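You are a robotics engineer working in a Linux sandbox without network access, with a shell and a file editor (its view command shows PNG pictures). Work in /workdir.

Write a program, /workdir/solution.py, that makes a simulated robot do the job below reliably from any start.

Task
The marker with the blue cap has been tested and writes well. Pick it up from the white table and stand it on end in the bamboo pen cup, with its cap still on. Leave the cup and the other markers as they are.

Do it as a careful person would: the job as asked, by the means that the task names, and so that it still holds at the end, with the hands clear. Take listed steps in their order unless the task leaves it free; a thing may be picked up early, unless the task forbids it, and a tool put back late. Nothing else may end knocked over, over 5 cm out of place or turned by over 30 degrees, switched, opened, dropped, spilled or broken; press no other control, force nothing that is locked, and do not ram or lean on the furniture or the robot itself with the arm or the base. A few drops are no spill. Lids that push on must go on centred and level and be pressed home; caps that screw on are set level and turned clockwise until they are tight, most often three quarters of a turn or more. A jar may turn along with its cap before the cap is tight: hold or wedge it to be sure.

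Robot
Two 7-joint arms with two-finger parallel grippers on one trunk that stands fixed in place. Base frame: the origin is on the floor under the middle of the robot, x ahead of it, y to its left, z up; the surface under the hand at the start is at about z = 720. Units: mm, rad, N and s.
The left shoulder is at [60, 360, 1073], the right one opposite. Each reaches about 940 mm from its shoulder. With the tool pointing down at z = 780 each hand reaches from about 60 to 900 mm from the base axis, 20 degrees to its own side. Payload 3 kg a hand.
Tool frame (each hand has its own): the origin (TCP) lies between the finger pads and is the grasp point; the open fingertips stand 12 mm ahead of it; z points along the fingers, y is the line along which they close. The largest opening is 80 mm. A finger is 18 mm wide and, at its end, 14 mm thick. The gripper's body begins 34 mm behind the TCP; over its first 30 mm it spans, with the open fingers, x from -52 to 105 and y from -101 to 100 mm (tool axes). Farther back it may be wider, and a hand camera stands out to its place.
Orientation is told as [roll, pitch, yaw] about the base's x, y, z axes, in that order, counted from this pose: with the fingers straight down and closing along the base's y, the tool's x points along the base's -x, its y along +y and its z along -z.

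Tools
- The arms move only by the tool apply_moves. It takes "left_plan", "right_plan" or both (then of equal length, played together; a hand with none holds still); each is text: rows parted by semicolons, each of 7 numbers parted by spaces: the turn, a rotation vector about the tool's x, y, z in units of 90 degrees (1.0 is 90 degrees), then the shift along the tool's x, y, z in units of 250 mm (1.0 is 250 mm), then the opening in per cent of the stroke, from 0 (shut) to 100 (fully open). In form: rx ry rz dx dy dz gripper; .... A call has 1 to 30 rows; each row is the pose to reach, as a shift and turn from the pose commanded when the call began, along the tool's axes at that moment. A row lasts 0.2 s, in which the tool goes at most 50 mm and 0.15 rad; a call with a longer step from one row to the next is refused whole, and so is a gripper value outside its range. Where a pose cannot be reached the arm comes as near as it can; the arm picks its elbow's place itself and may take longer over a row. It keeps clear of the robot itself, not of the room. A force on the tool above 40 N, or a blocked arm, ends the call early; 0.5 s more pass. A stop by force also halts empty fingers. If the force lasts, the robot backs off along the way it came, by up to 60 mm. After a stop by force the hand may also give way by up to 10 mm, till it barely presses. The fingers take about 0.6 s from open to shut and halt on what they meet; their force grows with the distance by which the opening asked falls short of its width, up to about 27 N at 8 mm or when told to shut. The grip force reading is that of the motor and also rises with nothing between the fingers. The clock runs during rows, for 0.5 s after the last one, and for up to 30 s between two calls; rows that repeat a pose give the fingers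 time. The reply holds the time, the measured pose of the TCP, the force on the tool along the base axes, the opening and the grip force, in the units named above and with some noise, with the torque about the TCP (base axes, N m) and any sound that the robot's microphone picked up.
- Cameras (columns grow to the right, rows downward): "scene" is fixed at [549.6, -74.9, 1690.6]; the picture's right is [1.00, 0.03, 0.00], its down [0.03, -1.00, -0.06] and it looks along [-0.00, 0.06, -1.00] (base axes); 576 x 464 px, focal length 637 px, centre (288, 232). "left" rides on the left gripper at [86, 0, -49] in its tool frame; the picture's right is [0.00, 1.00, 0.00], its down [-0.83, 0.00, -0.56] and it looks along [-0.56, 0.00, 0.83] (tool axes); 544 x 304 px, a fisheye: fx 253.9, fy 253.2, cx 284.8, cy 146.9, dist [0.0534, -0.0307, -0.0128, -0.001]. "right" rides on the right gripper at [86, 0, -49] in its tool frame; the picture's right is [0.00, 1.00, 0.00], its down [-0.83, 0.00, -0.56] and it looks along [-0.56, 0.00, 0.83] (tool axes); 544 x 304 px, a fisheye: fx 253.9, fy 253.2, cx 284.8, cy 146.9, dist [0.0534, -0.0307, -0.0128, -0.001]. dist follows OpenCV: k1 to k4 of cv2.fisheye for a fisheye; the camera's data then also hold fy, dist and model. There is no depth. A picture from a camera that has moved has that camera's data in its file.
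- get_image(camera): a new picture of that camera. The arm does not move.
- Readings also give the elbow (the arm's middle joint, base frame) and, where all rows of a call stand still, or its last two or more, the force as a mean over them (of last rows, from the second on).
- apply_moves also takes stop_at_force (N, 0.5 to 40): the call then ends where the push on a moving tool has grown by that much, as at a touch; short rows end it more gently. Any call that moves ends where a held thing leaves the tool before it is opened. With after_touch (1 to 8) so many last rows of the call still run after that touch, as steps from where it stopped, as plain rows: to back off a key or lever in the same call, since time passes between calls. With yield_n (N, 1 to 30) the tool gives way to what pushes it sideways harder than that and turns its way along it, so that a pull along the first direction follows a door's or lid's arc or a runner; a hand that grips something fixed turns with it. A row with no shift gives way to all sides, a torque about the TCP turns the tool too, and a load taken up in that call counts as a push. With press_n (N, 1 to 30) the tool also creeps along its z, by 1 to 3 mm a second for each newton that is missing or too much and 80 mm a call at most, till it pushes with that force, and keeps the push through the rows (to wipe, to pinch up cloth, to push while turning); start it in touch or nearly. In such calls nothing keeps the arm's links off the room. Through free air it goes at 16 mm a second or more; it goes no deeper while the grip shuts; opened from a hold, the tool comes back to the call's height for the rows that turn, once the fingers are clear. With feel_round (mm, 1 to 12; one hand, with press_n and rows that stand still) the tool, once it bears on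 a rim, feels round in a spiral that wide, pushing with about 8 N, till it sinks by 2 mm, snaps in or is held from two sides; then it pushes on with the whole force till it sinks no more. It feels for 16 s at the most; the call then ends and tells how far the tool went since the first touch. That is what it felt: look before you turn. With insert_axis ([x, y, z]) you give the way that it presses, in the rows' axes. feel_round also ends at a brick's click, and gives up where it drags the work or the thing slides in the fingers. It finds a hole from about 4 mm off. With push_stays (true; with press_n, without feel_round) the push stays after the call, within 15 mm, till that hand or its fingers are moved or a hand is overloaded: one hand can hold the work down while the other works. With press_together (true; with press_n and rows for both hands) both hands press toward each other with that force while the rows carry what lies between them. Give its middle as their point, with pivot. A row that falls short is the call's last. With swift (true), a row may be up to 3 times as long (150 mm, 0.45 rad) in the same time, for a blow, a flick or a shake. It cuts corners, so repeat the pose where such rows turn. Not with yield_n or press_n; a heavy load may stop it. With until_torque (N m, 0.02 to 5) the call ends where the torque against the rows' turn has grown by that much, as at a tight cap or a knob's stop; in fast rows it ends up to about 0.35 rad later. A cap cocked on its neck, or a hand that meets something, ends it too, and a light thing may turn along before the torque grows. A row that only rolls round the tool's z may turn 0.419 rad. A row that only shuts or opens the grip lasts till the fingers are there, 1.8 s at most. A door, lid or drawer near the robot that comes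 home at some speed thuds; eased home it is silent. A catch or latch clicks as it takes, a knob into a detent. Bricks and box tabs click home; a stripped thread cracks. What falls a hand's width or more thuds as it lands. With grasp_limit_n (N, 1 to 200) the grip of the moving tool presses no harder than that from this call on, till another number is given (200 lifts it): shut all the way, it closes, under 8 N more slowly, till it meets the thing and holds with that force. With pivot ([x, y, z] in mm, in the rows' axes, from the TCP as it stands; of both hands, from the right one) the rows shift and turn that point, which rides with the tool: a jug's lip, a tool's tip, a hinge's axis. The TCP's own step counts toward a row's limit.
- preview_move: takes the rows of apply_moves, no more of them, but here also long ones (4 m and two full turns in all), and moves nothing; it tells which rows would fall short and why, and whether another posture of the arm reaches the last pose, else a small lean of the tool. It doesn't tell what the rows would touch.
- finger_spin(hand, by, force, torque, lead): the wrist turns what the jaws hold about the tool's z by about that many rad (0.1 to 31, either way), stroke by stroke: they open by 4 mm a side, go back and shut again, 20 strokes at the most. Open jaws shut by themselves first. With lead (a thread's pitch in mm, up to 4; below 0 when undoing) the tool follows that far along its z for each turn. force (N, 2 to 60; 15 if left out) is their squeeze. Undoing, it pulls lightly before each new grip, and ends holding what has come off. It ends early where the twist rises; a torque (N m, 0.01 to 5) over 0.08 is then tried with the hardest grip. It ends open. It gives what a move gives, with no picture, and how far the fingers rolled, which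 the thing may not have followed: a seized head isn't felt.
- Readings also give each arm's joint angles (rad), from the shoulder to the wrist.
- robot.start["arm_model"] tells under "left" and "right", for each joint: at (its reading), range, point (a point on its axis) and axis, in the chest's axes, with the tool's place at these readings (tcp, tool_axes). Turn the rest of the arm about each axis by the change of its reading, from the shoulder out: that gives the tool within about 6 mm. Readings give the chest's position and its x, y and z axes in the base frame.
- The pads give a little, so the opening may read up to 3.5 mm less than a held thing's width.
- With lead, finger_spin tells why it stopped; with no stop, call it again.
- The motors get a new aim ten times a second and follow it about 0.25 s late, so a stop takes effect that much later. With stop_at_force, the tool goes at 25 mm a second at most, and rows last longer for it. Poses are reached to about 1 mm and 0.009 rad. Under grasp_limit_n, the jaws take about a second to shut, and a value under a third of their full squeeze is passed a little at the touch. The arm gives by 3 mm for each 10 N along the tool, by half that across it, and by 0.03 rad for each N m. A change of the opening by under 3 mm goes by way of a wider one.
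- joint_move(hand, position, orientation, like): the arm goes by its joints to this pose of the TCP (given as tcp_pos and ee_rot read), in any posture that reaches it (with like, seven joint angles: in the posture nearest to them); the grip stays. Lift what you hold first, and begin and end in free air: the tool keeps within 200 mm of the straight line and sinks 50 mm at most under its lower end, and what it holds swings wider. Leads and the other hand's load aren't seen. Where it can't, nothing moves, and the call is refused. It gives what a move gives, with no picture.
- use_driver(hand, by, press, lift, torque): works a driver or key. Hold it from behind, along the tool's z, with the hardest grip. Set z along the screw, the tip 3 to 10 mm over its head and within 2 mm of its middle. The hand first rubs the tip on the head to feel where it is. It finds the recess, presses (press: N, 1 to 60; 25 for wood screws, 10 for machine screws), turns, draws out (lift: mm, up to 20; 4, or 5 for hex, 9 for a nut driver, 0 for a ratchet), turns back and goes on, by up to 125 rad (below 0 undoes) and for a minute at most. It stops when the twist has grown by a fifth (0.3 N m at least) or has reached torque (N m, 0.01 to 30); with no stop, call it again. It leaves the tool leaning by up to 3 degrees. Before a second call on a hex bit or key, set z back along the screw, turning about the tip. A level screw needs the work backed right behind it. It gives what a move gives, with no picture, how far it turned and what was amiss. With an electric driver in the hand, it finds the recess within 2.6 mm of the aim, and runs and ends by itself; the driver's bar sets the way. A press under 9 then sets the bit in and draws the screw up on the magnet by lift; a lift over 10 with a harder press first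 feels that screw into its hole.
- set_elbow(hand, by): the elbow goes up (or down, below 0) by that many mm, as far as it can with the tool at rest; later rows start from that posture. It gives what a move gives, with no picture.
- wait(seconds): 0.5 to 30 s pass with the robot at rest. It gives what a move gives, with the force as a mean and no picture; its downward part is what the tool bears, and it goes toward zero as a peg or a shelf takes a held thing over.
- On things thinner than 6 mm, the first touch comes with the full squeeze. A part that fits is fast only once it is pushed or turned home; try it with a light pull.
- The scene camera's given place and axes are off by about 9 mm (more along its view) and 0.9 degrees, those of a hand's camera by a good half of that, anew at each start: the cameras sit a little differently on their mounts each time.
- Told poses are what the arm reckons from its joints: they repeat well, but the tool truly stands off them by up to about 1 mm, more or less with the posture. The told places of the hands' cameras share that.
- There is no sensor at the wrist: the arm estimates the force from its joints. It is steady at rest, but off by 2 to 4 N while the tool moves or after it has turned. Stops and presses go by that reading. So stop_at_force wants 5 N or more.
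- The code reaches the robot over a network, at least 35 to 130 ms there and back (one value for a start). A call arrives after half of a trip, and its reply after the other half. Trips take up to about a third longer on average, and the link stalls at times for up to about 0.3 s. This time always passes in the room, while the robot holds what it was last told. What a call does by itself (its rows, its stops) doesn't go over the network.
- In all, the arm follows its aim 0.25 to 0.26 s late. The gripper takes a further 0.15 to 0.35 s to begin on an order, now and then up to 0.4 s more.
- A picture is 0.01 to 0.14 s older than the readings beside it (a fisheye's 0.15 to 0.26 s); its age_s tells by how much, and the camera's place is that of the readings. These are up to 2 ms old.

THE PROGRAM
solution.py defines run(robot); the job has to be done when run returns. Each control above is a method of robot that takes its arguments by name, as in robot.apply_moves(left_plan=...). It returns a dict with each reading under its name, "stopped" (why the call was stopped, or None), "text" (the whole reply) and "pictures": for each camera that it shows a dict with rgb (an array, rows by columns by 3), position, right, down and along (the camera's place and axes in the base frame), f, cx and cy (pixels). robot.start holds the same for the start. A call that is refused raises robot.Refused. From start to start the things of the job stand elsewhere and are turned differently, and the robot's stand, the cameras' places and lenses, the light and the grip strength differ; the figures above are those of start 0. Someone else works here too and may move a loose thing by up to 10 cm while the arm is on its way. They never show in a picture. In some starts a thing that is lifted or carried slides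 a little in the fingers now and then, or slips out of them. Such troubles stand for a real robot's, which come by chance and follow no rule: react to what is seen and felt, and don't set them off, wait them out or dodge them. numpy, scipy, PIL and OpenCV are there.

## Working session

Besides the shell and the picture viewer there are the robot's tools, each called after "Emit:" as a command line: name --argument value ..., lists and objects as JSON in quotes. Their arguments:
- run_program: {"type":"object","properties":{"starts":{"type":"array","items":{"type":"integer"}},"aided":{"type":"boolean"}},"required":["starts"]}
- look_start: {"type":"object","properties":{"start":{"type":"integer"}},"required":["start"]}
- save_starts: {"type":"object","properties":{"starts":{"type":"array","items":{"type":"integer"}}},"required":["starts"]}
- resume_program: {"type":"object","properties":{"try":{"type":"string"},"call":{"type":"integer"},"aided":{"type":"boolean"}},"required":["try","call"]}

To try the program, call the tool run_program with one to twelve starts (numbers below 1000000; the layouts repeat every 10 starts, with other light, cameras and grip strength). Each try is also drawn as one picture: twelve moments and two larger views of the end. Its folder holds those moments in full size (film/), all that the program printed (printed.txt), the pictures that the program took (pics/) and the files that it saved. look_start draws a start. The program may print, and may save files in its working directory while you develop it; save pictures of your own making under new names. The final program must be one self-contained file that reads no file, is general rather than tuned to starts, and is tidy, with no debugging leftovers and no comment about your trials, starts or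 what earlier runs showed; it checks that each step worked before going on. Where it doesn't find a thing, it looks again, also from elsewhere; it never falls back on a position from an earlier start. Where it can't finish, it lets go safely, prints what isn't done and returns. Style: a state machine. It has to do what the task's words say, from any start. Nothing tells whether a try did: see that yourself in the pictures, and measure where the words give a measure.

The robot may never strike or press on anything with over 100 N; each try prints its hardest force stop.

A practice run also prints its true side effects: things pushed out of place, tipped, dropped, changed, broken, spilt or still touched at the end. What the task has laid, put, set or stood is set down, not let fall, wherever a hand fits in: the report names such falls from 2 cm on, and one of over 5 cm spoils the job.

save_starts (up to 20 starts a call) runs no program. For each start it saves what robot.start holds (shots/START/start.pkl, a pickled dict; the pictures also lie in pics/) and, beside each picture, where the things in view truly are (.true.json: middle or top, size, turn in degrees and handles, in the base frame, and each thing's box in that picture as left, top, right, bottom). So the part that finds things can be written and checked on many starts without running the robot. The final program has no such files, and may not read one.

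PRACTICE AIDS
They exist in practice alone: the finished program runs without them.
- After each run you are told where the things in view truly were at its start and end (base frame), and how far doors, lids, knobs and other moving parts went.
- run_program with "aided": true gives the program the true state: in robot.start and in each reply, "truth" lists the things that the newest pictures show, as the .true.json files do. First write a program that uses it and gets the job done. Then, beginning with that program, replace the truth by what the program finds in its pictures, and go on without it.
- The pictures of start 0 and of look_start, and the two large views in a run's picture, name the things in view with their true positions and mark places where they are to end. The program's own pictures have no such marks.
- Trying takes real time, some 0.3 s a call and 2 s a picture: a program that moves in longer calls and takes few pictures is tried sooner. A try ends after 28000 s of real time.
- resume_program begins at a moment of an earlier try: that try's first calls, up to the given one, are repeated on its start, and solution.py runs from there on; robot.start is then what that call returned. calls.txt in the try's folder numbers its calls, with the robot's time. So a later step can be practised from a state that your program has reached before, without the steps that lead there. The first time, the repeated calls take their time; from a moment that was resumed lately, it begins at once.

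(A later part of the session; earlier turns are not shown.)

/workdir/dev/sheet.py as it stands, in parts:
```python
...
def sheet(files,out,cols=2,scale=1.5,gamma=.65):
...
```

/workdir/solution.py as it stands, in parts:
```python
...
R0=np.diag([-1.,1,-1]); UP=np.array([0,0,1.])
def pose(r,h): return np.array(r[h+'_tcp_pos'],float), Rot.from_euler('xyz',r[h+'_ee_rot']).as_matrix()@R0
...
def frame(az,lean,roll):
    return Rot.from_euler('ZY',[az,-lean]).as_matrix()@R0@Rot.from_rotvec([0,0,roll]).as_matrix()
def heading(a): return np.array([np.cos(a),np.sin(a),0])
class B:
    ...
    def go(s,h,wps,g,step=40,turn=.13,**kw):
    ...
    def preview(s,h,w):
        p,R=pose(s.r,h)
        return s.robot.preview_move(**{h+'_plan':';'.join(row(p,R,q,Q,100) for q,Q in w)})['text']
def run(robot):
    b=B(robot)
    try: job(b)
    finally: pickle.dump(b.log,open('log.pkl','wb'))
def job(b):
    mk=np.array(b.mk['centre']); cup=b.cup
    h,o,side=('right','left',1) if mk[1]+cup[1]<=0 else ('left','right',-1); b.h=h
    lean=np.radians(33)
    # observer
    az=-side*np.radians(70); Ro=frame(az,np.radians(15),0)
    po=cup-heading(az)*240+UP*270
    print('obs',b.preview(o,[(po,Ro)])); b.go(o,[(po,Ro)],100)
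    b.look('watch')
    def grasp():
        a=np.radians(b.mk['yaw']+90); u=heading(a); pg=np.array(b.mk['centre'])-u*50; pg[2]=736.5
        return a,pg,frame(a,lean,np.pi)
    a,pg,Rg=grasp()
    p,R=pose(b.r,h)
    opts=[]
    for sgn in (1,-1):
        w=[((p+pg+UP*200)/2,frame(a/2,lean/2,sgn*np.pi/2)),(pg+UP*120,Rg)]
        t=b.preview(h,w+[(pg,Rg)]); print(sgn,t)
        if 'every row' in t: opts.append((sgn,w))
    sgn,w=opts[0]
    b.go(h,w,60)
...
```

Emit:
run_program --starts '[5,1,4]' --aided true

```text
start 5: the program ran to its end; ended at 37 s after 46 calls; force stops 0; side effects: none; picture: runs/004_start5/film.png
truly, at the start (base frame, mm): marker middle [534.0, 0.0, 728.0], turned -90.0 degrees; pen cup middle [893.0, -9.0, 773.0], turned -101.0 degrees; refill pot cap middle [510.0, -305.0, 772.0], turned -16.0 degrees; refill pot cap middle [505.0, -225.0, 772.0], turned -2.0 degrees; refill pot cap middle [500.0, -385.0, 772.0], turned -32.0 degrees; ink refill pot middle [510.0, -305.0, 748.0], turned -16.0 degrees; ink refill pot middle [505.0, -225.0, 748.0], turned -2.0 degrees; marker cap middle [619.0, -315.0, 729.0], turned -30.0 degrees; ink refill pot middle [500.0, -385.0, 748.0], turned -32.0 degrees; marker middle [647.0, -267.0, 728.0], turned -30.0 degrees; ruler middle [488.0, 290.0, 721.0], turned -88.0 degrees; marker cap middle [556.0, 439.0, 729.0], turned -70.0 degrees; paper strip middle [731.0, 276.0, 724.0], its own corners [[582.0, 322.0, 720.0], [583.0, 229.0, 738.0], [880.0, 232.0, 733.0], [879.0, 326.0, 720.0]], 100% lying open; marker middle [608.0, 458.0, 728.0], turned -70.0 degrees
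truly, at the end (base frame, mm): marker middle [894.0, -10.0, 795.0], turned 101.0 degrees; pen cup middle [893.0, -9.0, 773.0], turned -101.0 degrees; marker cap middle [894.0, -10.0, 850.0], turned 101.0 degrees; paper strip middle [731.0, 276.0, 724.0], its own corners [[582.0, 322.0, 720.0], [583.0, 229.0, 738.0], [880.0, 232.0, 733.0], [879.0, 326.0, 720.0]], 100% lying open; marker middle [647.0, -267.0, 728.0], turned -30.0 degrees; edge clip middle [936.0, 358.0, 711.0], turned -90.0 degrees; refill pot cap middle [505.0, -225.0, 772.0], turned -2.0 degrees; ink refill pot middle [505.0, -225.0, 748.0], turned -2.0 degrees; marker cap middle [619.0, -315.0, 729.0], turned -30.0 degrees; marker middle [704.0, 500.0, 728.0], turned -90.0 degrees; refill pot cap middle [510.0, -305.0, 772.0], turned -16.0 degrees; marker middle [608.0, 458.0, 728.0], turned -70.0 degrees; ink refill pot middle [510.0, -305.0, 748.0], turned -16.0 degrees; marker cap middle [649.0, 500.0, 729.0], turned -90.0 degrees; ruler middle [488.0, 290.0, 721.0], turned -88.0 degrees; marker cap middle [556.0, 439.0, 729.0], turned -70.0 degrees
3.  -9.] open 47.9
   right t 12.0 err [ 0.4 -0.7  0.3] 0.003 None [0.531, 0.639, 0.162, 2.135, -1.815, 0.442, -0.771] [3.1, -0.3, 1.3] 47.9 0.0 
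   right t 13.7 err [ 0.2 -0.9  6.9] 0.003 stopped in row 5 (right hand): the force on the tool changed by as much as was asked; the commanded pose now lies on the row's line, as far along as the tool got [0.532, 0.663, 0.161, 2.119, -1.838, 0.445, -0.749] [-0.1, 0.9, 2.2] 47.9 0.1 
   right t 14.5 err [-0.2  0.  -0.7] 0.003 None [0.532, 0.661, 0.161, 2.121, -1.836, 0.445, -0.75] [0.8, 1.0, 0.8] 47.9 0.0 
   right t 16.4 err [-0.1  0.1  0. ] 0.007 None [0.532, 0.661, 0.161, 2.121, -1.841, 0.442, -0.75] [0.6, -0.3, 0.1] 16.3 30.0 
shut marker [534.0, 0.0, 728.0] -89.0 89 in tool [37.6 -0.5 34.1] cup [893.  -9.] open 16.3
   right t 17.6 err [ 0.3 -0.2  0.3] 0.009 None [0.511, 0.499, 0.175, 2.211, -1.674, 0.414, -0.911] [0.2, 1.2, -0.2] 16.3 30.4 
lift marker [535.0, -1.0, 788.0] -90.0 89 in tool [38.1 -0.2 34.5] cup [893.  -9.] open 16.3
every row is in reach
   right t 23.4 err [-1.   1.1  1.8] 0.01 None [0.105, 0.642, 0.353, 1.641, -2.018, 0.328, 1.97] [-1.0, 1.6, -1.7] 16.3 30.7 
stage marker [764.0, -31.0, 914.0] 101.0 1 in tool [38.5 -0.2 34. ] cup [893.  -9.] open 16.3
   right t 25.4 err [ 0.3  0.3 -0.6] 0.006 None [0.129, 1.103, 0.426, 0.99, -1.499, 0.325, 1.253] [-1.1, 0.0, -1.9] 16.3 29.7 
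hover marker [893.0, -9.0, 912.0] 101.0 0 in tool [38.1 -0.5 33.9] cup [893.  -9.] open 16.3
   right t 28.7 err [-0.3 -0.   0.5] 0.002 None [0.168, 1.192, 0.365, 0.922, -1.559, 0.288, 1.333] [0.7, 1.3, 0.8] 16.3 30.4 
in marker [892.0, -10.0, 860.0] 101.0 1 in tool [38.5 -0.8 33.5] cup [893.  -9.] open 16.3
   right t 32.9 err [ 0.4 -0.1 10.6] 0.002 stopped in row 16 (right hand): the force on the tool changed by as much as was asked; the commanded pose now lies on the row's line, as far along as the tool got [0.209, 1.361, 0.319, 0.756, -1.578, 0.251, 1.363] [-0.6, -1.6, 2.0] 16.3 29.8 
touch z 845.6
down marker [893.0, -9.0, 795.0] 101.0 0 in tool [38.3  0.3 34. ] cup [893.  -9.] open 16.3
   right t 34.4 err [0. 0. 0.] 0.0 None [0.211, 1.361, 0.318, 0.756, -1.578, 0.251, 1.365] [-0.7, -2.2, 0.8] 32.3 0.1 
open marker [894.0, -10.0, 795.0] 101.0 0 in tool [37.8 -0.9 34.6] cup [893.  -9.] open 32.3
   right t 36.9 err [-1.  -0.4 -0.6] 0.004 None [0.099, 0.723, 0.361, 1.602, -2.108, 0.344, 2.042] [-1.5, -1.1, 0.6] 32.3 0.0 
end marker [894.0, -10.0, 795.0] 101.0 0 in tool [ 36.4  -1.1 185.3] cup [893.  -9.] open 32.3

start 1: the program ran to its end; ended at 35 s after 46 calls; force stops 0; side effects: none; picture: runs/004_start1/film.png
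truly, at the start (base frame, mm): marker middle [534.0, 50.0, 728.0], turned -90.0 degrees; pen cup middle [716.0, 171.0, 773.0], turned -113.0 degrees; refill pot cap middle [505.0, -175.0, 772.0], turned -2.0 degrees; ink refill pot middle [505.0, -175.0, 748.0], turned -2.0 degrees; marker cap middle [479.0, 50.0, 729.0], turned -90.0 degrees; ruler middle [488.0, 340.0, 721.0], turned -88.0 degrees; marker cap middle [556.0, 489.0, 729.0], turned -70.0 degrees; refill pot cap middle [510.0, -255.0, 772.0], turned -16.0 degrees; marker middle [608.0, 508.0, 728.0], turned -70.0 degrees; ink refill pot middle [510.0, -255.0, 748.0], turned -16.0 degrees; marker cap middle [649.0, 550.0, 729.0], turned -90.0 degrees; marker cap middle [541.0, 618.0, 732.0], turned 2.0 degrees; refill pot cap middle [500.0, -335.0, 772.0], turned -32.0 degrees; paper strip middle [731.0, 326.0, 724.0], its own corners [[582.0, 372.0, 720.0], [583.0, 279.0, 738.0], [880.0, 282.0, 733.0], [879.0, 376.0, 720.0]], 100% lying open; marker middle [704.0, 550.0, 728.0], turned -90.0 degrees; marker middle [508.0, 667.0, 731.0], turned -2.0 degrees
truly, at the end (base frame, mm): marker middle [717.0, 172.0, 795.0], turned 80.0 degrees; pen cup middle [716.0, 171.0, 773.0], turned -113.0 degrees; marker cap middle [717.0, 172.0, 850.0], turned 80.0 degrees; ruler middle [488.0, 340.0, 721.0], turned -88.0 degrees; refill pot cap middle [505.0, -175.0, 772.0], turned -2.0 degrees; paper strip middle [731.0, 326.0, 724.0], its own corners [[582.0, 372.0, 720.0], [583.0, 279.0, 738.0], [880.0, 282.0, 733.0], [879.0, 376.0, 720.0]], 100% lying open; ink refill pot middle [505.0, -175.0, 748.0], turned -2.0 degrees; marker middle [647.0, -217.0, 728.0], turned -30.0 degrees; refill pot cap middle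 [510.0, -255.0, 772.0], turned -16.0 degrees; marker cap middle [619.0, -265.0, 729.0], turned -30.0 degrees; ink refill pot middle [510.0, -255.0, 748.0], turned -16.0 degrees; marker cap middle [556.0, 489.0, 729.0], turned -70.0 degrees; marker middle [608.0, 508.0, 728.0], turned -70.0 degrees; refill pot cap middle [500.0, -335.0, 772.0], turned -32.0 degrees; ink refill pot middle [500.0, -335.0, 748.0], turned -32.0 degrees; marker cap middle [649.0, 550.0, 729.0], turned -90.0 degrees
4.3] cup [716. 171.] open 48.1
   left t 11.1 err [-0.2 -0.1 -0.9] 0.003 None [0.386, 0.602, 0.222, 2.22, -1.981, 0.447, -0.693] [1.2, -1.9, -5.1] 48.1 0.0 
   left t 12.7 err [0.2 0.2 6.5] 0.007 stopped in row 4 (left hand): the force on the tool changed by as much as was asked; the commanded pose now lies on the row's line, as far along as the tool got [0.386, 0.627, 0.223, 2.208, -2.018, 0.457, -0.654] [-1.3, 0.9, -0.2] 48.1 0.3 
   left t 13.5 err [-0.3 -0.2  0.3] 0.004 None [0.387, 0.621, 0.222, 2.21, -1.995, 0.454, -0.677] [-0.7, 0.7, -1.9] 48.1 0.1 
   left t 15.4 err [0.1 0.  0. ] 0.002 None [0.387, 0.621, 0.222, 2.21, -1.997, 0.454, -0.677] [-0.6, 0.6, -1.3] 16.2 21.2 
shut marker [534.0, 50.0, 728.0] -90.0 90 in tool [37.2  0.1 34.5] cup [716. 171.] open 16.2
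   left t 16.4 err [-0.4  0.2 -0.4] 0.002 None [0.38, 0.452, 0.222, 2.297, -1.834, 0.401, -0.833] [0.9, 0.2, -1.6] 16.2 21.2 
lift marker [534.0, 50.0, 789.0] -90.0 90 in tool [38.4  0.2 33.6] cup [716. 171.] open 16.2
every row is in reach
   left t 22.4 err [-0.2 -0.4  1.1] 0.01 None [-1.248, 0.592, 1.496, 2.471, -2.471, 0.593, 2.063] [0.1, -0.5, 4.1] 16.2 20.8 
stage marker [589.0, 194.0, 914.0] 80.0 1 in tool [37.2  0.5 34.8] cup [716. 171.] open 16.2
   left t 23.9 err [ 0.4 -0.9 -0.9] 0.004 None [-0.93, 0.99, 1.295, 2.075, -2.381, 0.674, 1.651] [-0.6, 0.7, 4.1] 16.2 20.9 
hover marker [717.0, 170.0, 912.0] 80.0 1 in tool [37.4  0.1 34.4] cup [716. 171.] open 16.2
   left t 27.0 err [-0.6  0.1  0.2] 0.009 None [-0.887, 1.073, 1.218, 2.058, -2.506, 0.693, 1.714] [0.6, -1.5, 1.5] 16.2 20.6 
in marker [716.0, 171.0, 860.0] 80.0 0 in tool [37.3  0.5 34.6] cup [716. 171.] open 16.2
   left t 31.1 err [-0.   0.3  9.7] 0.005 stopped in row 16 (left hand): the force on the tool changed by as much as was asked; the commanded pose now lies on the row's line, as far along as the tool got [-0.826, 1.182, 1.124, 2.012, -2.658, 0.728, 1.773] [-0.5, 1.6, 0.4] 16.2 21.2 
touch z 844.7
down marker [717.0, 172.0, 795.0] 80.0 0 in tool [36.7  0.7 34.7] cup [716. 171.] open 16.2
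   left t 32.4 err [ 0.  -0.1  0. ] 0.0 None [-0.826, 1.182, 1.124, 2.012, -2.658, 0.728, 1.773] [-1.0, 1.5, -1.3] 32.4 0.0 
open marker [717.0, 172.0, 795.0] 80.0 0 in tool [36.7  0.8 34.6] cup [716. 171.] open 32.4
   left t 34.9 err [-0.5  0.2 -0.8] 0.0 None [-1.236, 1.077, 1.426, 2.51, -2.557, 0.874, 1.731] [-0.1, 0.6, -1.6] 32.4 0.1 
end marker [717.0, 172.0, 795.0] 80.0 0 in tool [ 35.8   0.6 184.6] cup [716. 171.] open 32.4

start 4: the program crashed; ended at 3 s after 7 calls; force stops 0; side effects: none; picture: runs/004_start4/film.png
truly, at the start (base frame, mm): marker middle [534.0, 50.0, 728.0], turned -90.0 degrees; pen cup middle [822.0, -117.0, 773.0], turned -20.0 degrees; refill pot cap middle [505.0, -175.0, 772.0], turned -2.0 degrees; refill pot cap middle [510.0, -255.0, 772.0], turned -16.0 degrees; refill pot cap middle [500.0, -335.0, 772.0], turned -32.0 degrees; ink refill pot middle [505.0, -175.0, 748.0], turned -2.0 degrees; ink refill pot middle [510.0, -255.0, 748.0], turned -16.0 degrees; ink refill pot middle [500.0, -335.0, 748.0], turned -32.0 degrees; marker cap middle [619.0, -265.0, 729.0], turned -30.0 degrees; marker middle [647.0, -217.0, 728.0], turned -30.0 degrees; marker cap middle [479.0, 50.0, 729.0], turned -90.0 degrees; ruler middle [488.0, 340.0, 721.0], turned -88.0 degrees
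truly, at the end (base frame, mm): marker middle [534.0, 50.0, 728.0], turned -90.0 degrees; pen cup middle [822.0, -117.0, 773.0], turned -20.0 degrees; refill pot cap middle [505.0, -175.0, 772.0], turned -2.0 degrees; refill pot cap middle [510.0, -255.0, 772.0], turned -16.0 degrees; refill pot cap middle [500.0, -335.0, 772.0], turned -32.0 degrees; ink refill pot middle [505.0, -175.0, 748.0], turned -2.0 degrees; ink refill pot middle [510.0, -255.0, 748.0], turned -16.0 degrees; ink refill pot middle [500.0, -335.0, 748.0], turned -32.0 degrees; paper strip middle [731.0, 326.0, 724.0], its own corners [[582.0, 372.0, 720.0], [583.0, 279.0, 738.0], [880.0, 282.0, 733.0], [879.0, 376.0, 720.0]], 100% lying open; marker cap middle [619.0, -265.0, 729.0], turned -30.0 degrees; marker middle [647.0, -217.0, 728.0], turned -30.0 degrees; marker cap middle [479.0, 50.0, 729.0], turned -90.0 degrees; ruler middle [488.0, 340.0, 721.0], turned -88.0 degrees
obs every row is in reach
   left t 2.6 err [-0.  -0.1  0.8] 0.006 None [0.147, 0.546, 0.206, 1.566, 0.133, 0.885, -0.984] [-3.5, 1.9, -0.5] 80.0 0.0 
watch marker [534.0, 50.0, 728.0] -90.0 90 in tool [-36.3 261.5 325.3] cup [ 822. -117.] open 80.0
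1 right hand would fall short: row 2, 3 (row 2: joint 7 at its end (1 is at the shoulder); short by 107.0 mm and 0.908 rad; another posture of the arm reaches the last pose)
-1 right hand would fall short: row 2, 3 (row 2: joint 7 at its end (1 is at the shoulder); short by 31.0 mm and 0.768 rad; another posture of the arm reaches the last pose)
Traceback (most recent call last):
  File "solution.py", line 46, in run
    try: job(b)
         ~~~^^^
  File "solution.py", line 67, in job
    sgn,w=opts[0]
          ~~~~^^^
IndexError: list index out of range
```

```bash
cd /workdir; cat > /tmp/v.py <<'E'
import pickle,sys; sys.path.insert(0,'dev'); from sheet import sheet
ims=[]
for run,w,o in (('004_start5','right','left'),('004_start1','left','right')):
    L=pickle.load(open(f'runs/{run}/log.pkl','rb'))
    for tag,c in (('watch',o),('stage',w),('hover',o),('hover',w),('hover','scene'),('down',o),('end',o),('end',w),('end','scene')):
        e=[e for e in L if e['tag']==tag and e['cam']==c][0]
        ims.append(e['pic']['rgb'][:,:,::-1])
    print([(e['tag'],e['read'][w+'_elbow']) for e in L if e['cam']==w])
sheet(ims,'/tmp/s.png',3,1.05)
E
python3 /tmp/v.py
```

```text
[('watch', [103.9, -351.1, 1397.0]), ('pre', [212.8, -259.8, 1343.2]), ('near', [259.0, -228.0, 1295.9]), ('shut', [276.1, -217.9, 1272.2]), ('lift', [247.0, -238.1, 1311.0]), ('stage', [307.0, -304.9, 1279.9]), ('hover', [369.0, -285.8, 1149.0]), ('in', [372.9, -277.8, 1118.2]), ('down', [372.9, -267.0, 1062.0]), ('open', [372.9, -267.0, 1062.0]), ('end', [322.9, -303.9, 1258.9])]
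[('watch', [46.0, 358.9, 1398.9]), ('pre', [209.0, 282.9, 1353.1]), ('near', [264.0, 258.1, 1307.2]), ('shut', [284.0, 248.7, 1282.9]), ('lift', [249.1, 265.0, 1322.0]), ('stage', [195.9, 506.1, 1332.0]), ('hover', [288.8, 533.8, 1227.9]), ('in', [303.9, 536.8, 1199.2]), ('down', [322.2, 533.9, 1160.1]), ('open', [322.2, 533.9, 1160.1]), ('end', [230.0, 600.9, 1212.0])]
```

View /tmp/s.png

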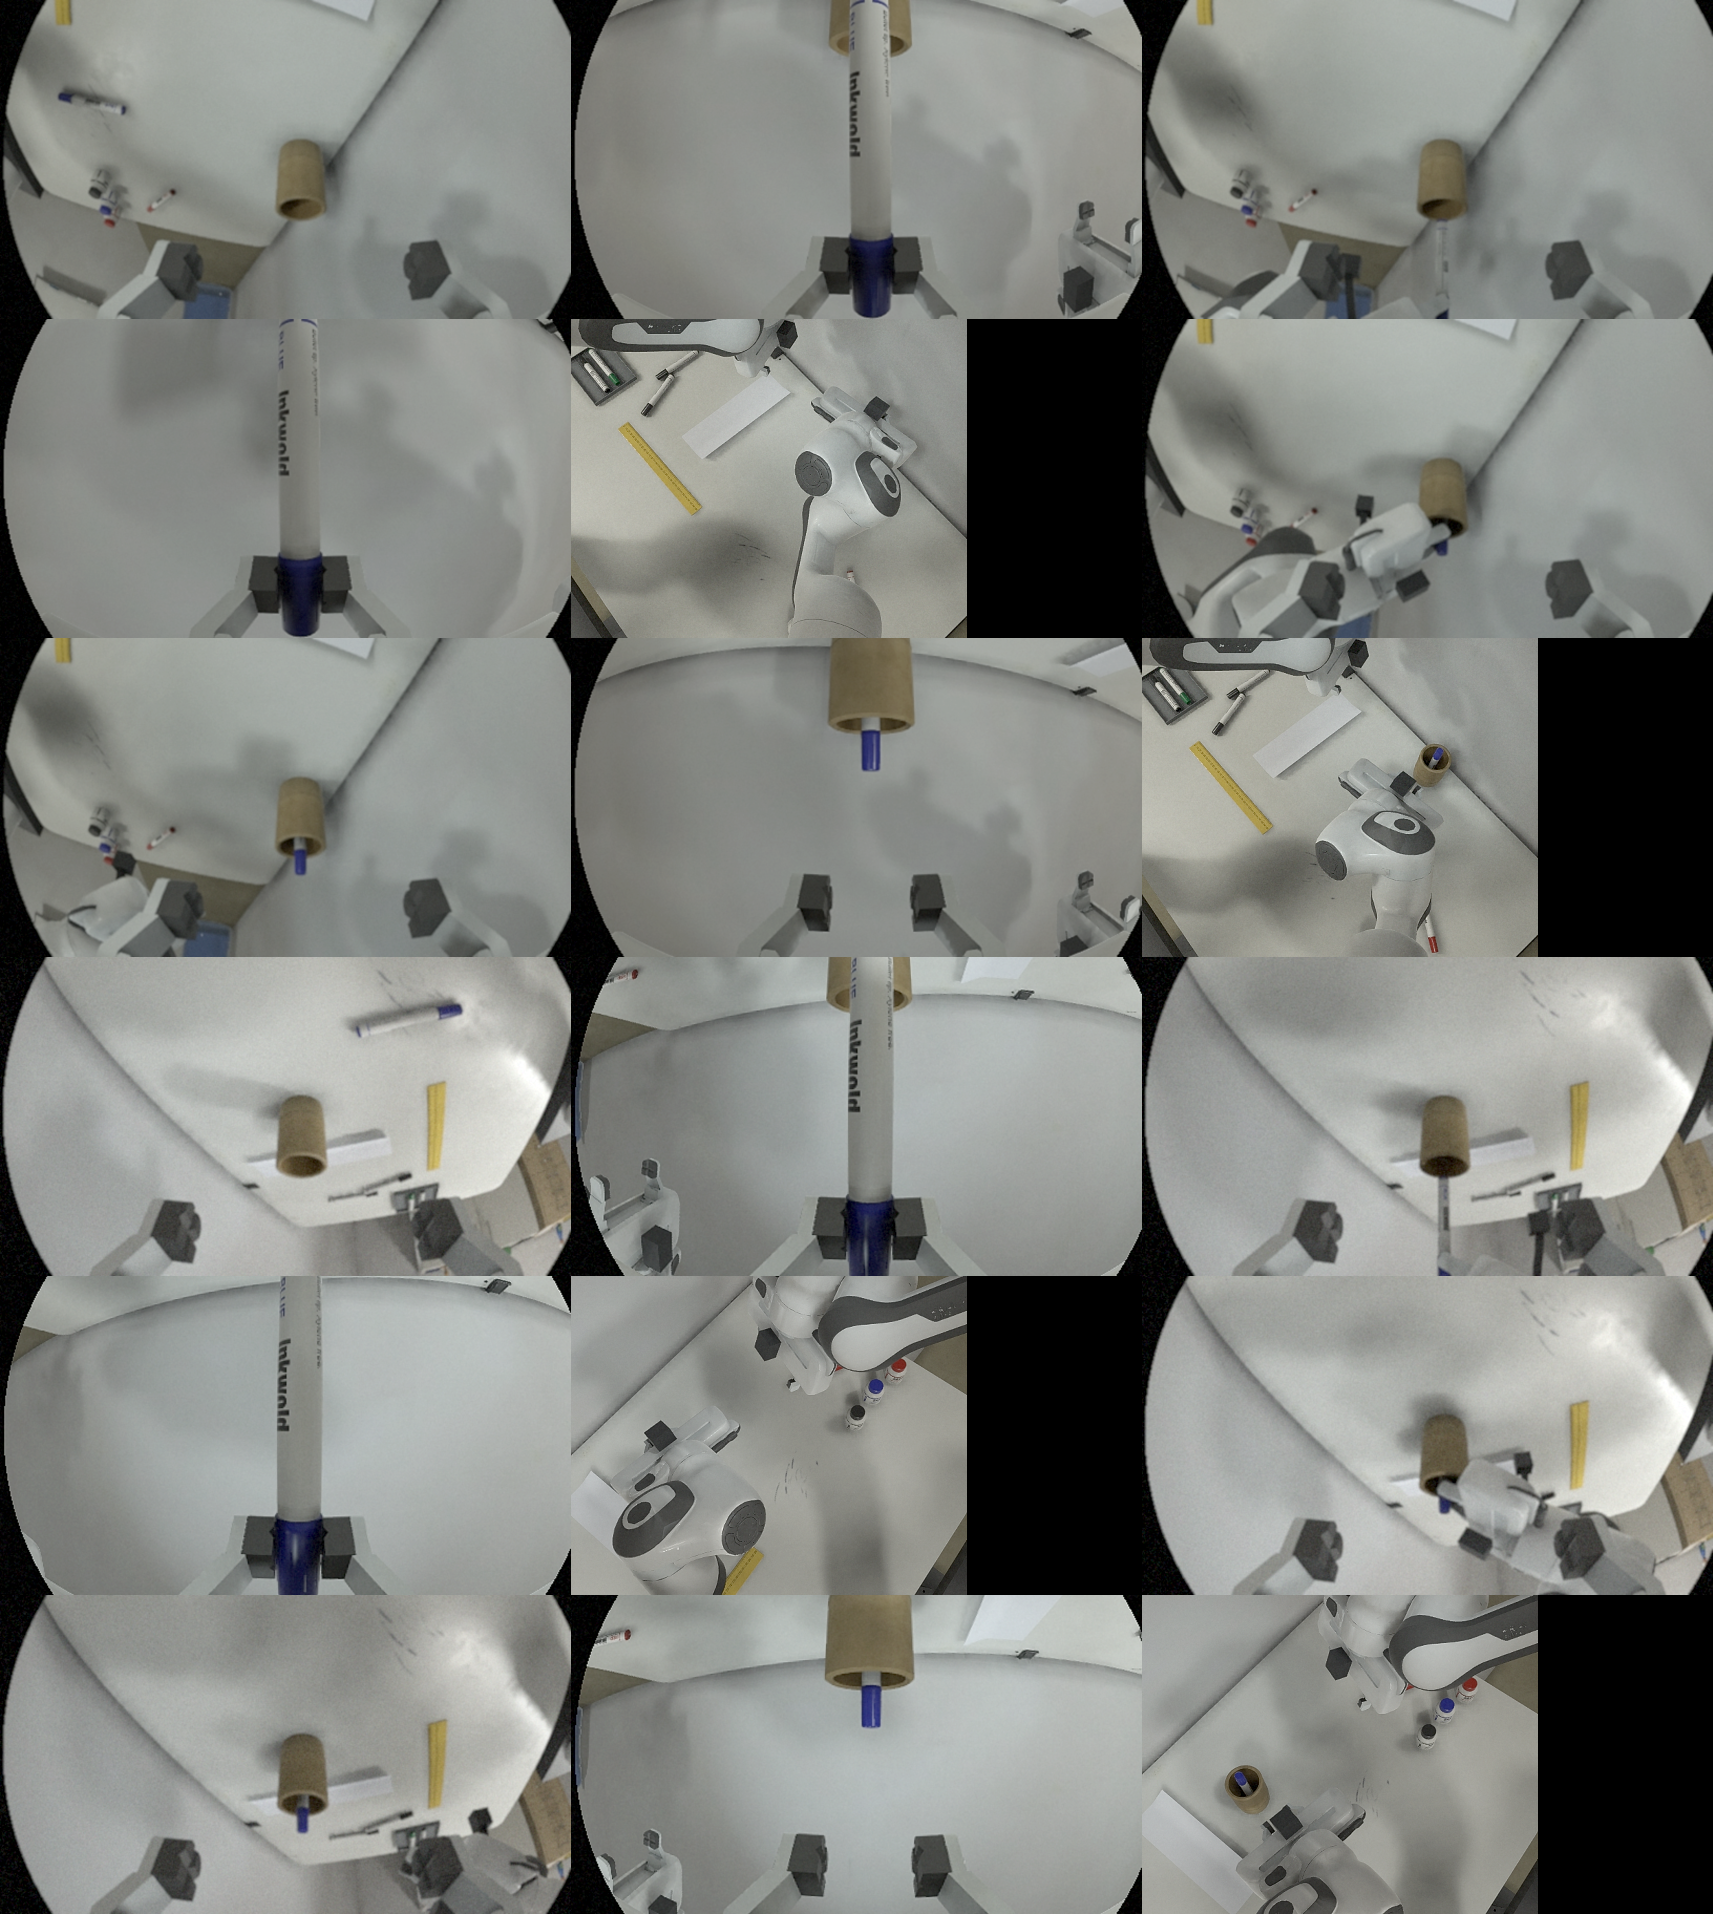

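```bash
cd /workdir; cp solution.py dev/aided0.py; python3 - <<'E'
src=open('dev/aided0.py').read()
head=src[:src.index('def run(robot)')]
head+='''
def split(R):
    z=R[:,2]; ax=np.cross(-UP,z); n=np.linalg.norm(ax)
    tilt=ax/n*np.arctan2(n,-z[2]) if n>1e-9 else np.zeros(3)
    U=Rot.from_rotvec(-tilt).as_matrix()@R@R0.T
    return tilt,np.arctan2(U[1,0],U[0,0])
def join(tilt,yaw): return Rot.from_rotvec(tilt).as_matrix()@Rot.from_rotvec(UP*yaw).as_matrix()@R0
def routes(a,b):
    (p0,Ra),(p1,Rb)=a,b; t0,y0=split(Ra); t1,y1=split(Rb)
    d=(y1-y0+np.pi)%(2*np.pi)-np.pi
    for k,dy in enumerate((d,d-np.sign(d)*2*np.pi if d else 2*np.pi)):
        s=(.25,.5,.75,1)
        yield ('T',round(dy,1)),[(p0+(p1-p0)*f,join(t0+(t1-t0)*f,y0+dy*f)) for f in s]
        z=np.zeros(3)
        yield ('U',round(dy,1)),[(p0+(p1-p0)*f,join(t,y0+dy*g)) for f,t,g in ((.15,z,0),(.4,z,.33),(.65,z,.67),(.85,z,1),(1,t1,1))]
'''
open('dev/head.py','w').write(head)
open('solution.py','w').write(head+'''
def run(robot):
    b=B(robot); rng=np.random.default_rng(0); lean=np.radians(33)
    for h,o,side in (('right','left',1),('left','right',-1)):
        b.go(h,[(np.array([520,-side*220,1080.]),R0)],100) if h=='right' else None
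        b.go(o,[(np.array([560,side*400,1080.]),R0)],100)
        if h=='left': b.go(h,[(np.array([520,-side*220,1080.]),R0)],100)
        for mk,cup in [((534,0),(893,-9)),((534,50),(822,-117)),((534,-50),(717,-104)),((534,50),(716,171)),((584,50),(817,-26)),((534,-50),(752,41)),((450,100),(640,-200)),((670,-100),(900,100))]:
            mk=np.array([*mk,736.5]); cup=np.array([*cup,720.]); a=0
            pg=mk-heading(a)*50; Rg=frame(a,lean,np.pi)
            res=[]; good=None
            for n,w in routes(pose(b.r,h),(pg+UP*120,Rg)):
                w=w+[(pg,Rg),(pg+UP*130,Rg)]
                ok='every row' in b.preview(h,w); res.append((n[0]+str(n[1]),int(ok)))
                if ok and good is None: good=w
            print(h,mk[:2],cup[:2],' '.join(f'{n}:{k}' for n,k in res))
            if good is None: continue
            for af in (-25,0,25,45):
                af_=side*np.radians(af); Rf=frame(af_,np.pi/2-lean,0); off=-heading(af_)*8; res=[]
                for n,w in routes(good[-1],(cup+off-heading(af_)*100+UP*243,Rf)):
                    w=good+w+[(cup+off+UP*243,Rf),(cup+off+UP*120,Rf),(cup+off+UP*120-Rf[:,2]*120,Rf)]
                    t=b.preview(h,w); ok='every row' in t; res.append((n[0]+str(n[1]),'ok' if ok else t.split('(')[1].split(':')[0][4:]+t.split('(')[1].split(':')[1][:9].replace(' ','')))
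                print('      af',af,' '.join(f'{n}:{k}' for n,k in res))
''')
E
```

```text
(no output)
```

Emit:
run_program --starts '[4]' --aided true

```text
start 4: the program ran to its end; ended at 21 s after 276 calls; force stops 0; side effects: none; picture: runs/005_start4/film.png
truly, at the start (base frame, mm): marker middle [534.0, 50.0, 728.0], turned -90.0 degrees; pen cup middle [822.0, -117.0, 773.0], turned -20.0 degrees; refill pot cap middle [505.0, -175.0, 772.0], turned -2.0 degrees; refill pot cap middle [510.0, -255.0, 772.0], turned -16.0 degrees; refill pot cap middle [500.0, -335.0, 772.0], turned -32.0 degrees; ink refill pot middle [505.0, -175.0, 748.0], turned -2.0 degrees; ink refill pot middle [510.0, -255.0, 748.0], turned -16.0 degrees; ink refill pot middle [500.0, -335.0, 748.0], turned -32.0 degrees; marker cap middle [619.0, -265.0, 729.0], turned -30.0 degrees; marker middle [647.0, -217.0, 728.0], turned -30.0 degrees; marker cap middle [479.0, 50.0, 729.0], turned -90.0 degrees; ruler middle [488.0, 340.0, 721.0], turned -88.0 degrees
truly, at the end (base frame, mm): marker middle [534.0, 50.0, 728.0], turned -90.0 degrees; pen cup middle [822.0, -117.0, 773.0], turned -20.0 degrees; refill pot cap middle [500.0, -335.0, 772.0], turned -32.0 degrees; refill pot cap middle [510.0, -255.0, 772.0], turned -16.0 degrees; ink refill pot middle [500.0, -335.0, 748.0], turned -32.0 degrees; ink refill pot middle [510.0, -255.0, 748.0], turned -16.0 degrees; ruler middle [488.0, 340.0, 721.0], turned -88.0 degrees; marker cap middle [619.0, -265.0, 729.0], turned -30.0 degrees; refill pot cap middle [505.0, -175.0, 772.0], turned -2.0 degrees; marker cap middle [479.0, 50.0, 729.0], turned -90.0 degrees; ink refill pot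 middle [505.0, -175.0, 748.0], turned -2.0 degrees; marker middle [647.0, -217.0, 728.0], turned -30.0 degrees; paper strip middle [731.0, 326.0, 724.0], its own corners [[582.0, 372.0, 720.0], [583.0, 279.0, 738.0], [880.0, 282.0, 733.0], [879.0, 376.0, 720.0]], 100% lying open; marker cap middle [556.0, 488.0, 729.0], turned -70.0 degrees
7:7joint5, U-2.7:7joint5, T3.6:ok U3.6:7joint5,
      af 45 T-2.4:7joint5, U-2.4:7joint5, T3.9:ok U3.9:7joint5,
right [ 670. -100.] [900. 100.] T-3.1:0 U-3.1:0 T3.1:1 U3.1:1
      af -25 T2.7:8joint5, U2.7:7joint5, T-3.6:7joint5, U-3.6:7joint5,
      af 0 T-3.1:7joint5, U-3.1:7joint5, T3.1:9joint5, U3.1:7joint5,
      af 25 T-2.7:7joint5, U-2.7:7joint5, T3.6:10joint6 U3.6:7joint5,
      af 45 T-2.4:7joint5, U-2.4:7joint5, T3.9:10joint6 U3.9:7joint5,
   right t 13.0 err [0.  0.1 0.8] 0.004 None [0.026, -0.143, -0.103, 2.208, -0.014, 1.077, -0.072] [-0.8, 0.8, -0.8] 80.0 0.1 
   left t 14.5 err [-0.4 -0.6  0.4] 0.003 None [0.182, -0.208, 0.112, 2.276, 0.023, 1.072, 0.281] [1.3, 1.6, -0.3] 80.0 0.0 
left [534.   0.] [893.  -9.] T3.1:0 U3.1:0 T-3.1:1 U-3.1:0
      af -25 T-2.7:8joint5, U-2.7:7joint5, T3.6:7joint5, U3.6:7joint5,
      af 0 T-3.1:10joint5, U-3.1:7joint5, T3.1:7joint5, U3.1:7joint5,
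      af 25 T2.7:7joint5, U2.7:7joint5, T-3.6:ok U-3.6:7joint5,
      af 45 T2.4:7joint5, U2.4:7joint5, T-3.9:ok U-3.9:7joint5,
left [534.  50.] [ 822. -117.] T3.1:0 U3.1:0 T-3.1:1 U-3.1:0
      af -25 T-2.7:8joint5, U-2.7:7joint5, T3.6:7joint5, U3.6:7joint5,
      af 0 T-3.1:10joint5, U-3.1:7joint5, T3.1:7joint5, U3.1:7joint5,
      af 25 T2.7:7joint5, U2.7:7joint5, T-3.6:ok U-3.6:7joint5,
      af 45 T2.4:7joint5, U2.4:7joint5, T-3.9:ok U-3.9:7joint5,
left [534. -50.] [ 717. -104.] T3.1:0 U3.1:0 T-3.1:0 U-3.1:0
left [534.  50.] [716. 171.] T3.1:0 U3.1:0 T-3.1:1 U-3.1:0
      af -25 T-2.7:ok U-2.7:7joint5, T3.6:7joint5, U3.6:7joint5,
      af 0 T-3.1:ok U-3.1:7joint5, T3.1:7joint5, U3.1:7joint5,
      af 25 T2.7:7joint5, U2.7:7joint5, T-3.6:ok U-3.6:7joint5,
      af 45 T2.4:7joint5, U2.4:7joint5, T-3.9:ok U-3.9:7joint5,
left [584.  50.] [817. -26.] T3.1:0 U3.1:0 T-3.1:1 U-3.1:0
      af -25 T-2.7:8joint5, U-2.7:7joint5, T3.6:7joint5, U3.6:7joint5,
      af 0 T-3.1:11joint5, U-3.1:7joint5, T3.1:7joint5, U3.1:7joint5,
      af 25 T2.7:7joint5, U2.7:7joint5, T-3.6:ok U-3.6:7joint5,
      af 45 T2.4:7joint5, U2.4:7joint5, T-3.9:ok U-3.9:7joint5,
left [534. -50.] [752.  41.] T3.1:0 U3.1:0 T-3.1:0 U-3.1:0
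left [450. 100.] [ 640. -200.] T3.1:0 U3.1:0 T-3.1:1 U-3.1:0
      af -25 T-2.7:8joint5, U-2.7:7joint5, T3.6:ok U3.6:7joint5,
      af 0 T-3.1:10joint5, U-3.1:7joint5, T3.1:ok U3.1:7joint5,
      af 25 T2.7:ok U2.7:7joint5, T-3.6:ok U-3.6:7joint5,
      af 45 T2.4:13joint6 U2.4:7joint5, T-3.9:ok U-3.9:7joint5,
left [ 670. -100.] [900. 100.] T3.1:0 U3.1:0 T-3.1:0 U-3.1:0
```

```bash
cd /workdir; cat runs/005*/printed.txt | cut -c1-150
```

```text
   right t 0.8 err [0.  0.3 0.1] 0.0 None [0.183, -0.206, 0.106, 2.276, 0.026, 1.072, 0.276] [0.2, -0.6, -1.0] 80.0 0.0 
   left t 2.5 err [0.1 1.3 0. ] 0.005 None [0.028, -0.141, -0.106, 2.208, -0.014, 1.077, -0.073] [0.3, 0.1, -0.1] 80.0 0.0 
right [534.   0.] [893.  -9.] T-3.1:0 U-3.1:0 T3.1:1 U3.1:1
      af -25 T2.7:8joint5, U2.7:7joint5, T-3.6:7joint5, U-3.6:7joint5,
      af 0 T-3.1:7joint5, U-3.1:7joint5, T3.1:11joint5, U3.1:7joint5,
      af 25 T-2.7:7joint5, U-2.7:7joint5, T3.6:ok U3.6:7joint5,
      af 45 T-2.4:7joint5, U-2.4:7joint5, T3.9:ok U3.9:7joint5,
right [534.  50.] [ 822. -117.] T-3.1:0 U-3.1:0 T3.1:1 U3.1:1
      af -25 T2.7:8joint5, U2.7:7joint5, T-3.6:7joint5, U-3.6:7joint5,
      af 0 T-3.1:7joint5, U-3.1:7joint5, T3.1:ok U3.1:7joint5,
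      af 25 T-2.7:7joint5, U-2.7:7joint5, T3.6:ok U3.6:7joint5,
      af 45 T-2.4:7joint5, U-2.4:7joint5, T3.9:ok U3.9:7joint5,
right [534. -50.] [ 717. -104.] T-3.1:0 U-3.1:0 T3.1:1 U3.1:1
      af -25 T2.7:10joint5, U2.7:7joint5, T-3.6:ok U-3.6:7joint5,
      af 0 T-3.1:ok U-3.1:7joint5, T3.1:ok U3.1:7joint5,
      af 25 T-2.7:10joint3, U-2.7:7joint5, T3.6:ok U3.6:7joint5,
      af 45 T-2.4:9joint3, U-2.4:7joint5, T3.9:ok U3.9:7joint5,
right [534.  50.] [716. 171.] T-3.1:0 U-3.1:0 T3.1:1 U3.1:1
      af -25 T2.7:7joint5, U2.7:7joint5, T-3.6:7joint5, U-3.6:7joint5,
      af 0 T-3.1:7joint5, U-3.1:7joint5, T3.1:8joint5, U3.1:7joint5,
      af 25 T-2.7:7joint5, U-2.7:7joint5, T3.6:ok U3.6:7joint5,
      af 45 T-2.4:7joint5, U-2.4:7joint5, T3.9:ok U3.9:7joint5,
right [584.  50.] [817. -26.] T-3.1:0 U-3.1:0 T3.1:1 U3.1:1
      af -25 T2.7:7joint5, U2.7:7joint5, T-3.6:7joint5, U-3.6:7joint5,
      af 0 T-3.1:7joint5, U-3.1:7joint5, T3.1:11joint6 U3.1:7joint5,
      af 25 T-2.7:7joint5, U-2.7:7joint5, T3.6:ok U3.6:7joint5,
      af 45 T-2.4:7joint5, U-2.4:7joint5, T3.9:ok U3.9:7joint5,
right [534. -50.] [752.  41.] T-3.1:0 U-3.1:0 T3.1:1 U3.1:1
      af -25 T2.7:8joint5, U2.7:7joint5, T-3.6:ok U-3.6:7joint5,
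      af 0 T-3.1:ok U-3.1:7joint5, T3.1:11joint5, U3.1:7joint5,
      af 25 T-2.7:13joint3, U-2.7:7joint5, T3.6:ok U3.6:7joint5,
      af 45 T-2.4:10joint3, U-2.4:7joint5, T3.9:ok U3.9:7joint5,
right [450. 100.] [ 640. -200.] T-3.1:0 U-3.1:0 T3.1:1 U3.1:1
      af -25 T2.7:ok U2.7:7joint5, T-3.6:7joint5, U-3.6:7joint5,
      af 0 T-3.1:7joint5, U-3.1:7joint5, T3.1:ok U3.1:7joint5,
      af 25 T-2.7:7joint5, U-2.7:7joint5, T3.6:ok U3.6:7joint5,
      af 45 T-2.4:7joint5, U-2.4:7joint5, T3.9:ok U3.9:7joint5,
right [ 670. -100.] [900. 100.] T-3.1:0 U-3.1:0 T3.1:1 U3.1:1
      af -25 T2.7:8joint5, U2.7:7joint5, T-3.6:7joint5, U-3.6:7joint5,
      af 0 T-3.1:7joint5, U-3.1:7joint5, T3.1:9joint5, U3.1:7joint5,
      af 25 T-2.7:7joint5, U-2.7:7joint5, T3.6:10joint6 U3.6:7joint5,
      af 45 T-2.4:7joint5, U-2.4:7joint5, T3.9:10joint6 U3.9:7joint5,
   right t 13.0 err [0.  0.1 0.8] 0.004 None [0.026, -0.143, -0.103, 2.208, -0.014, 1.077, -0.072] [-0.8, 0.8, -0.8] 80.0 0.1 
   left t 14.5 err [-0.4 -0.6  0.4] 0.003 None [0.182, -0.208, 0.112, 2.276, 0.023, 1.072, 0.281] [1.3, 1.6, -0.3] 80.0 0.0 
left [534.   0.] [893.  -9.] T3.1:0 U3.1:0 T-3.1:1 U-3.1:0
      af -25 T-2.7:8joint5, U-2.7:7joint5, T3.6:7joint5, U3.6:7joint5,
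      af 0 T-3.1:10joint5, U-3.1:7joint5, T3.1:7joint5, U3.1:7joint5,
      af 25 T2.7:7joint5, U2.7:7joint5, T-3.6:ok U-3.6:7joint5,
      af 45 T2.4:7joint5, U2.4:7joint5, T-3.9:ok U-3.9:7joint5,
left [534.  50.] [ 822. -117.] T3.1:0 U3.1:0 T-3.1:1 U-3.1:0
      af -25 T-2.7:8joint5, U-2.7:7joint5, T3.6:7joint5, U3.6:7joint5,
      af 0 T-3.1:10joint5, U-3.1:7joint5, T3.1:7joint5, U3.1:7joint5,
      af 25 T2.7:7joint5, U2.7:7joint5, T-3.6:ok U-3.6:7joint5,
      af 45 T2.4:7joint5, U2.4:7joint5, T-3.9:ok U-3.9:7joint5,
left [534. -50.] [ 717. -104.] T3.1:0 U3.1:0 T-3.1:0 U-3.1:0
left [534.  50.] [716. 171.] T3.1:0 U3.1:0 T-3.1:1 U-3.1:0
      af -25 T-2.7:ok U-2.7:7joint5, T3.6:7joint5, U3.6:7joint5,
      af 0 T-3.1:ok U-3.1:7joint5, T3.1:7joint5, U3.1:7joint5,
      af 25 T2.7:7joint5, U2.7:7joint5, T-3.6:ok U-3.6:7joint5,
      af 45 T2.4:7joint5, U2.4:7joint5, T-3.9:ok U-3.9:7joint5,
left [584.  50.] [817. -26.] T3.1:0 U3.1:0 T-3.1:1 U-3.1:0
      af -25 T-2.7:8joint5, U-2.7:7joint5, T3.6:7joint5, U3.6:7joint5,
      af 0 T-3.1:11joint5, U-3.1:7joint5, T3.1:7joint5, U3.1:7joint5,
      af 25 T2.7:7joint5, U2.7:7joint5, T-3.6:ok U-3.6:7joint5,
      af 45 T2.4:7joint5, U2.4:7joint5, T-3.9:ok U-3.9:7joint5,
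left [534. -50.] [752.  41.] T3.1:0 U3.1:0 T-3.1:0 U-3.1:0
left [450. 100.] [ 640. -200.] T3.1:0 U3.1:0 T-3.1:1 U-3.1:0
      af -25 T-2.7:8joint5, U-2.7:7joint5, T3.6:ok U3.6:7joint5,
      af 0 T-3.1:10joint5, U-3.1:7joint5, T3.1:ok U3.1:7joint5,
      af 25 T2.7:ok U2.7:7joint5, T-3.6:ok U-3.6:7joint5,
      af 45 T2.4:13joint6 U2.4:7joint5, T-3.9:ok U-3.9:7joint5,
left [ 670. -100.] [900. 100.] T3.1:0 U3.1:0 T-3.1:0 U-3.1:0
```

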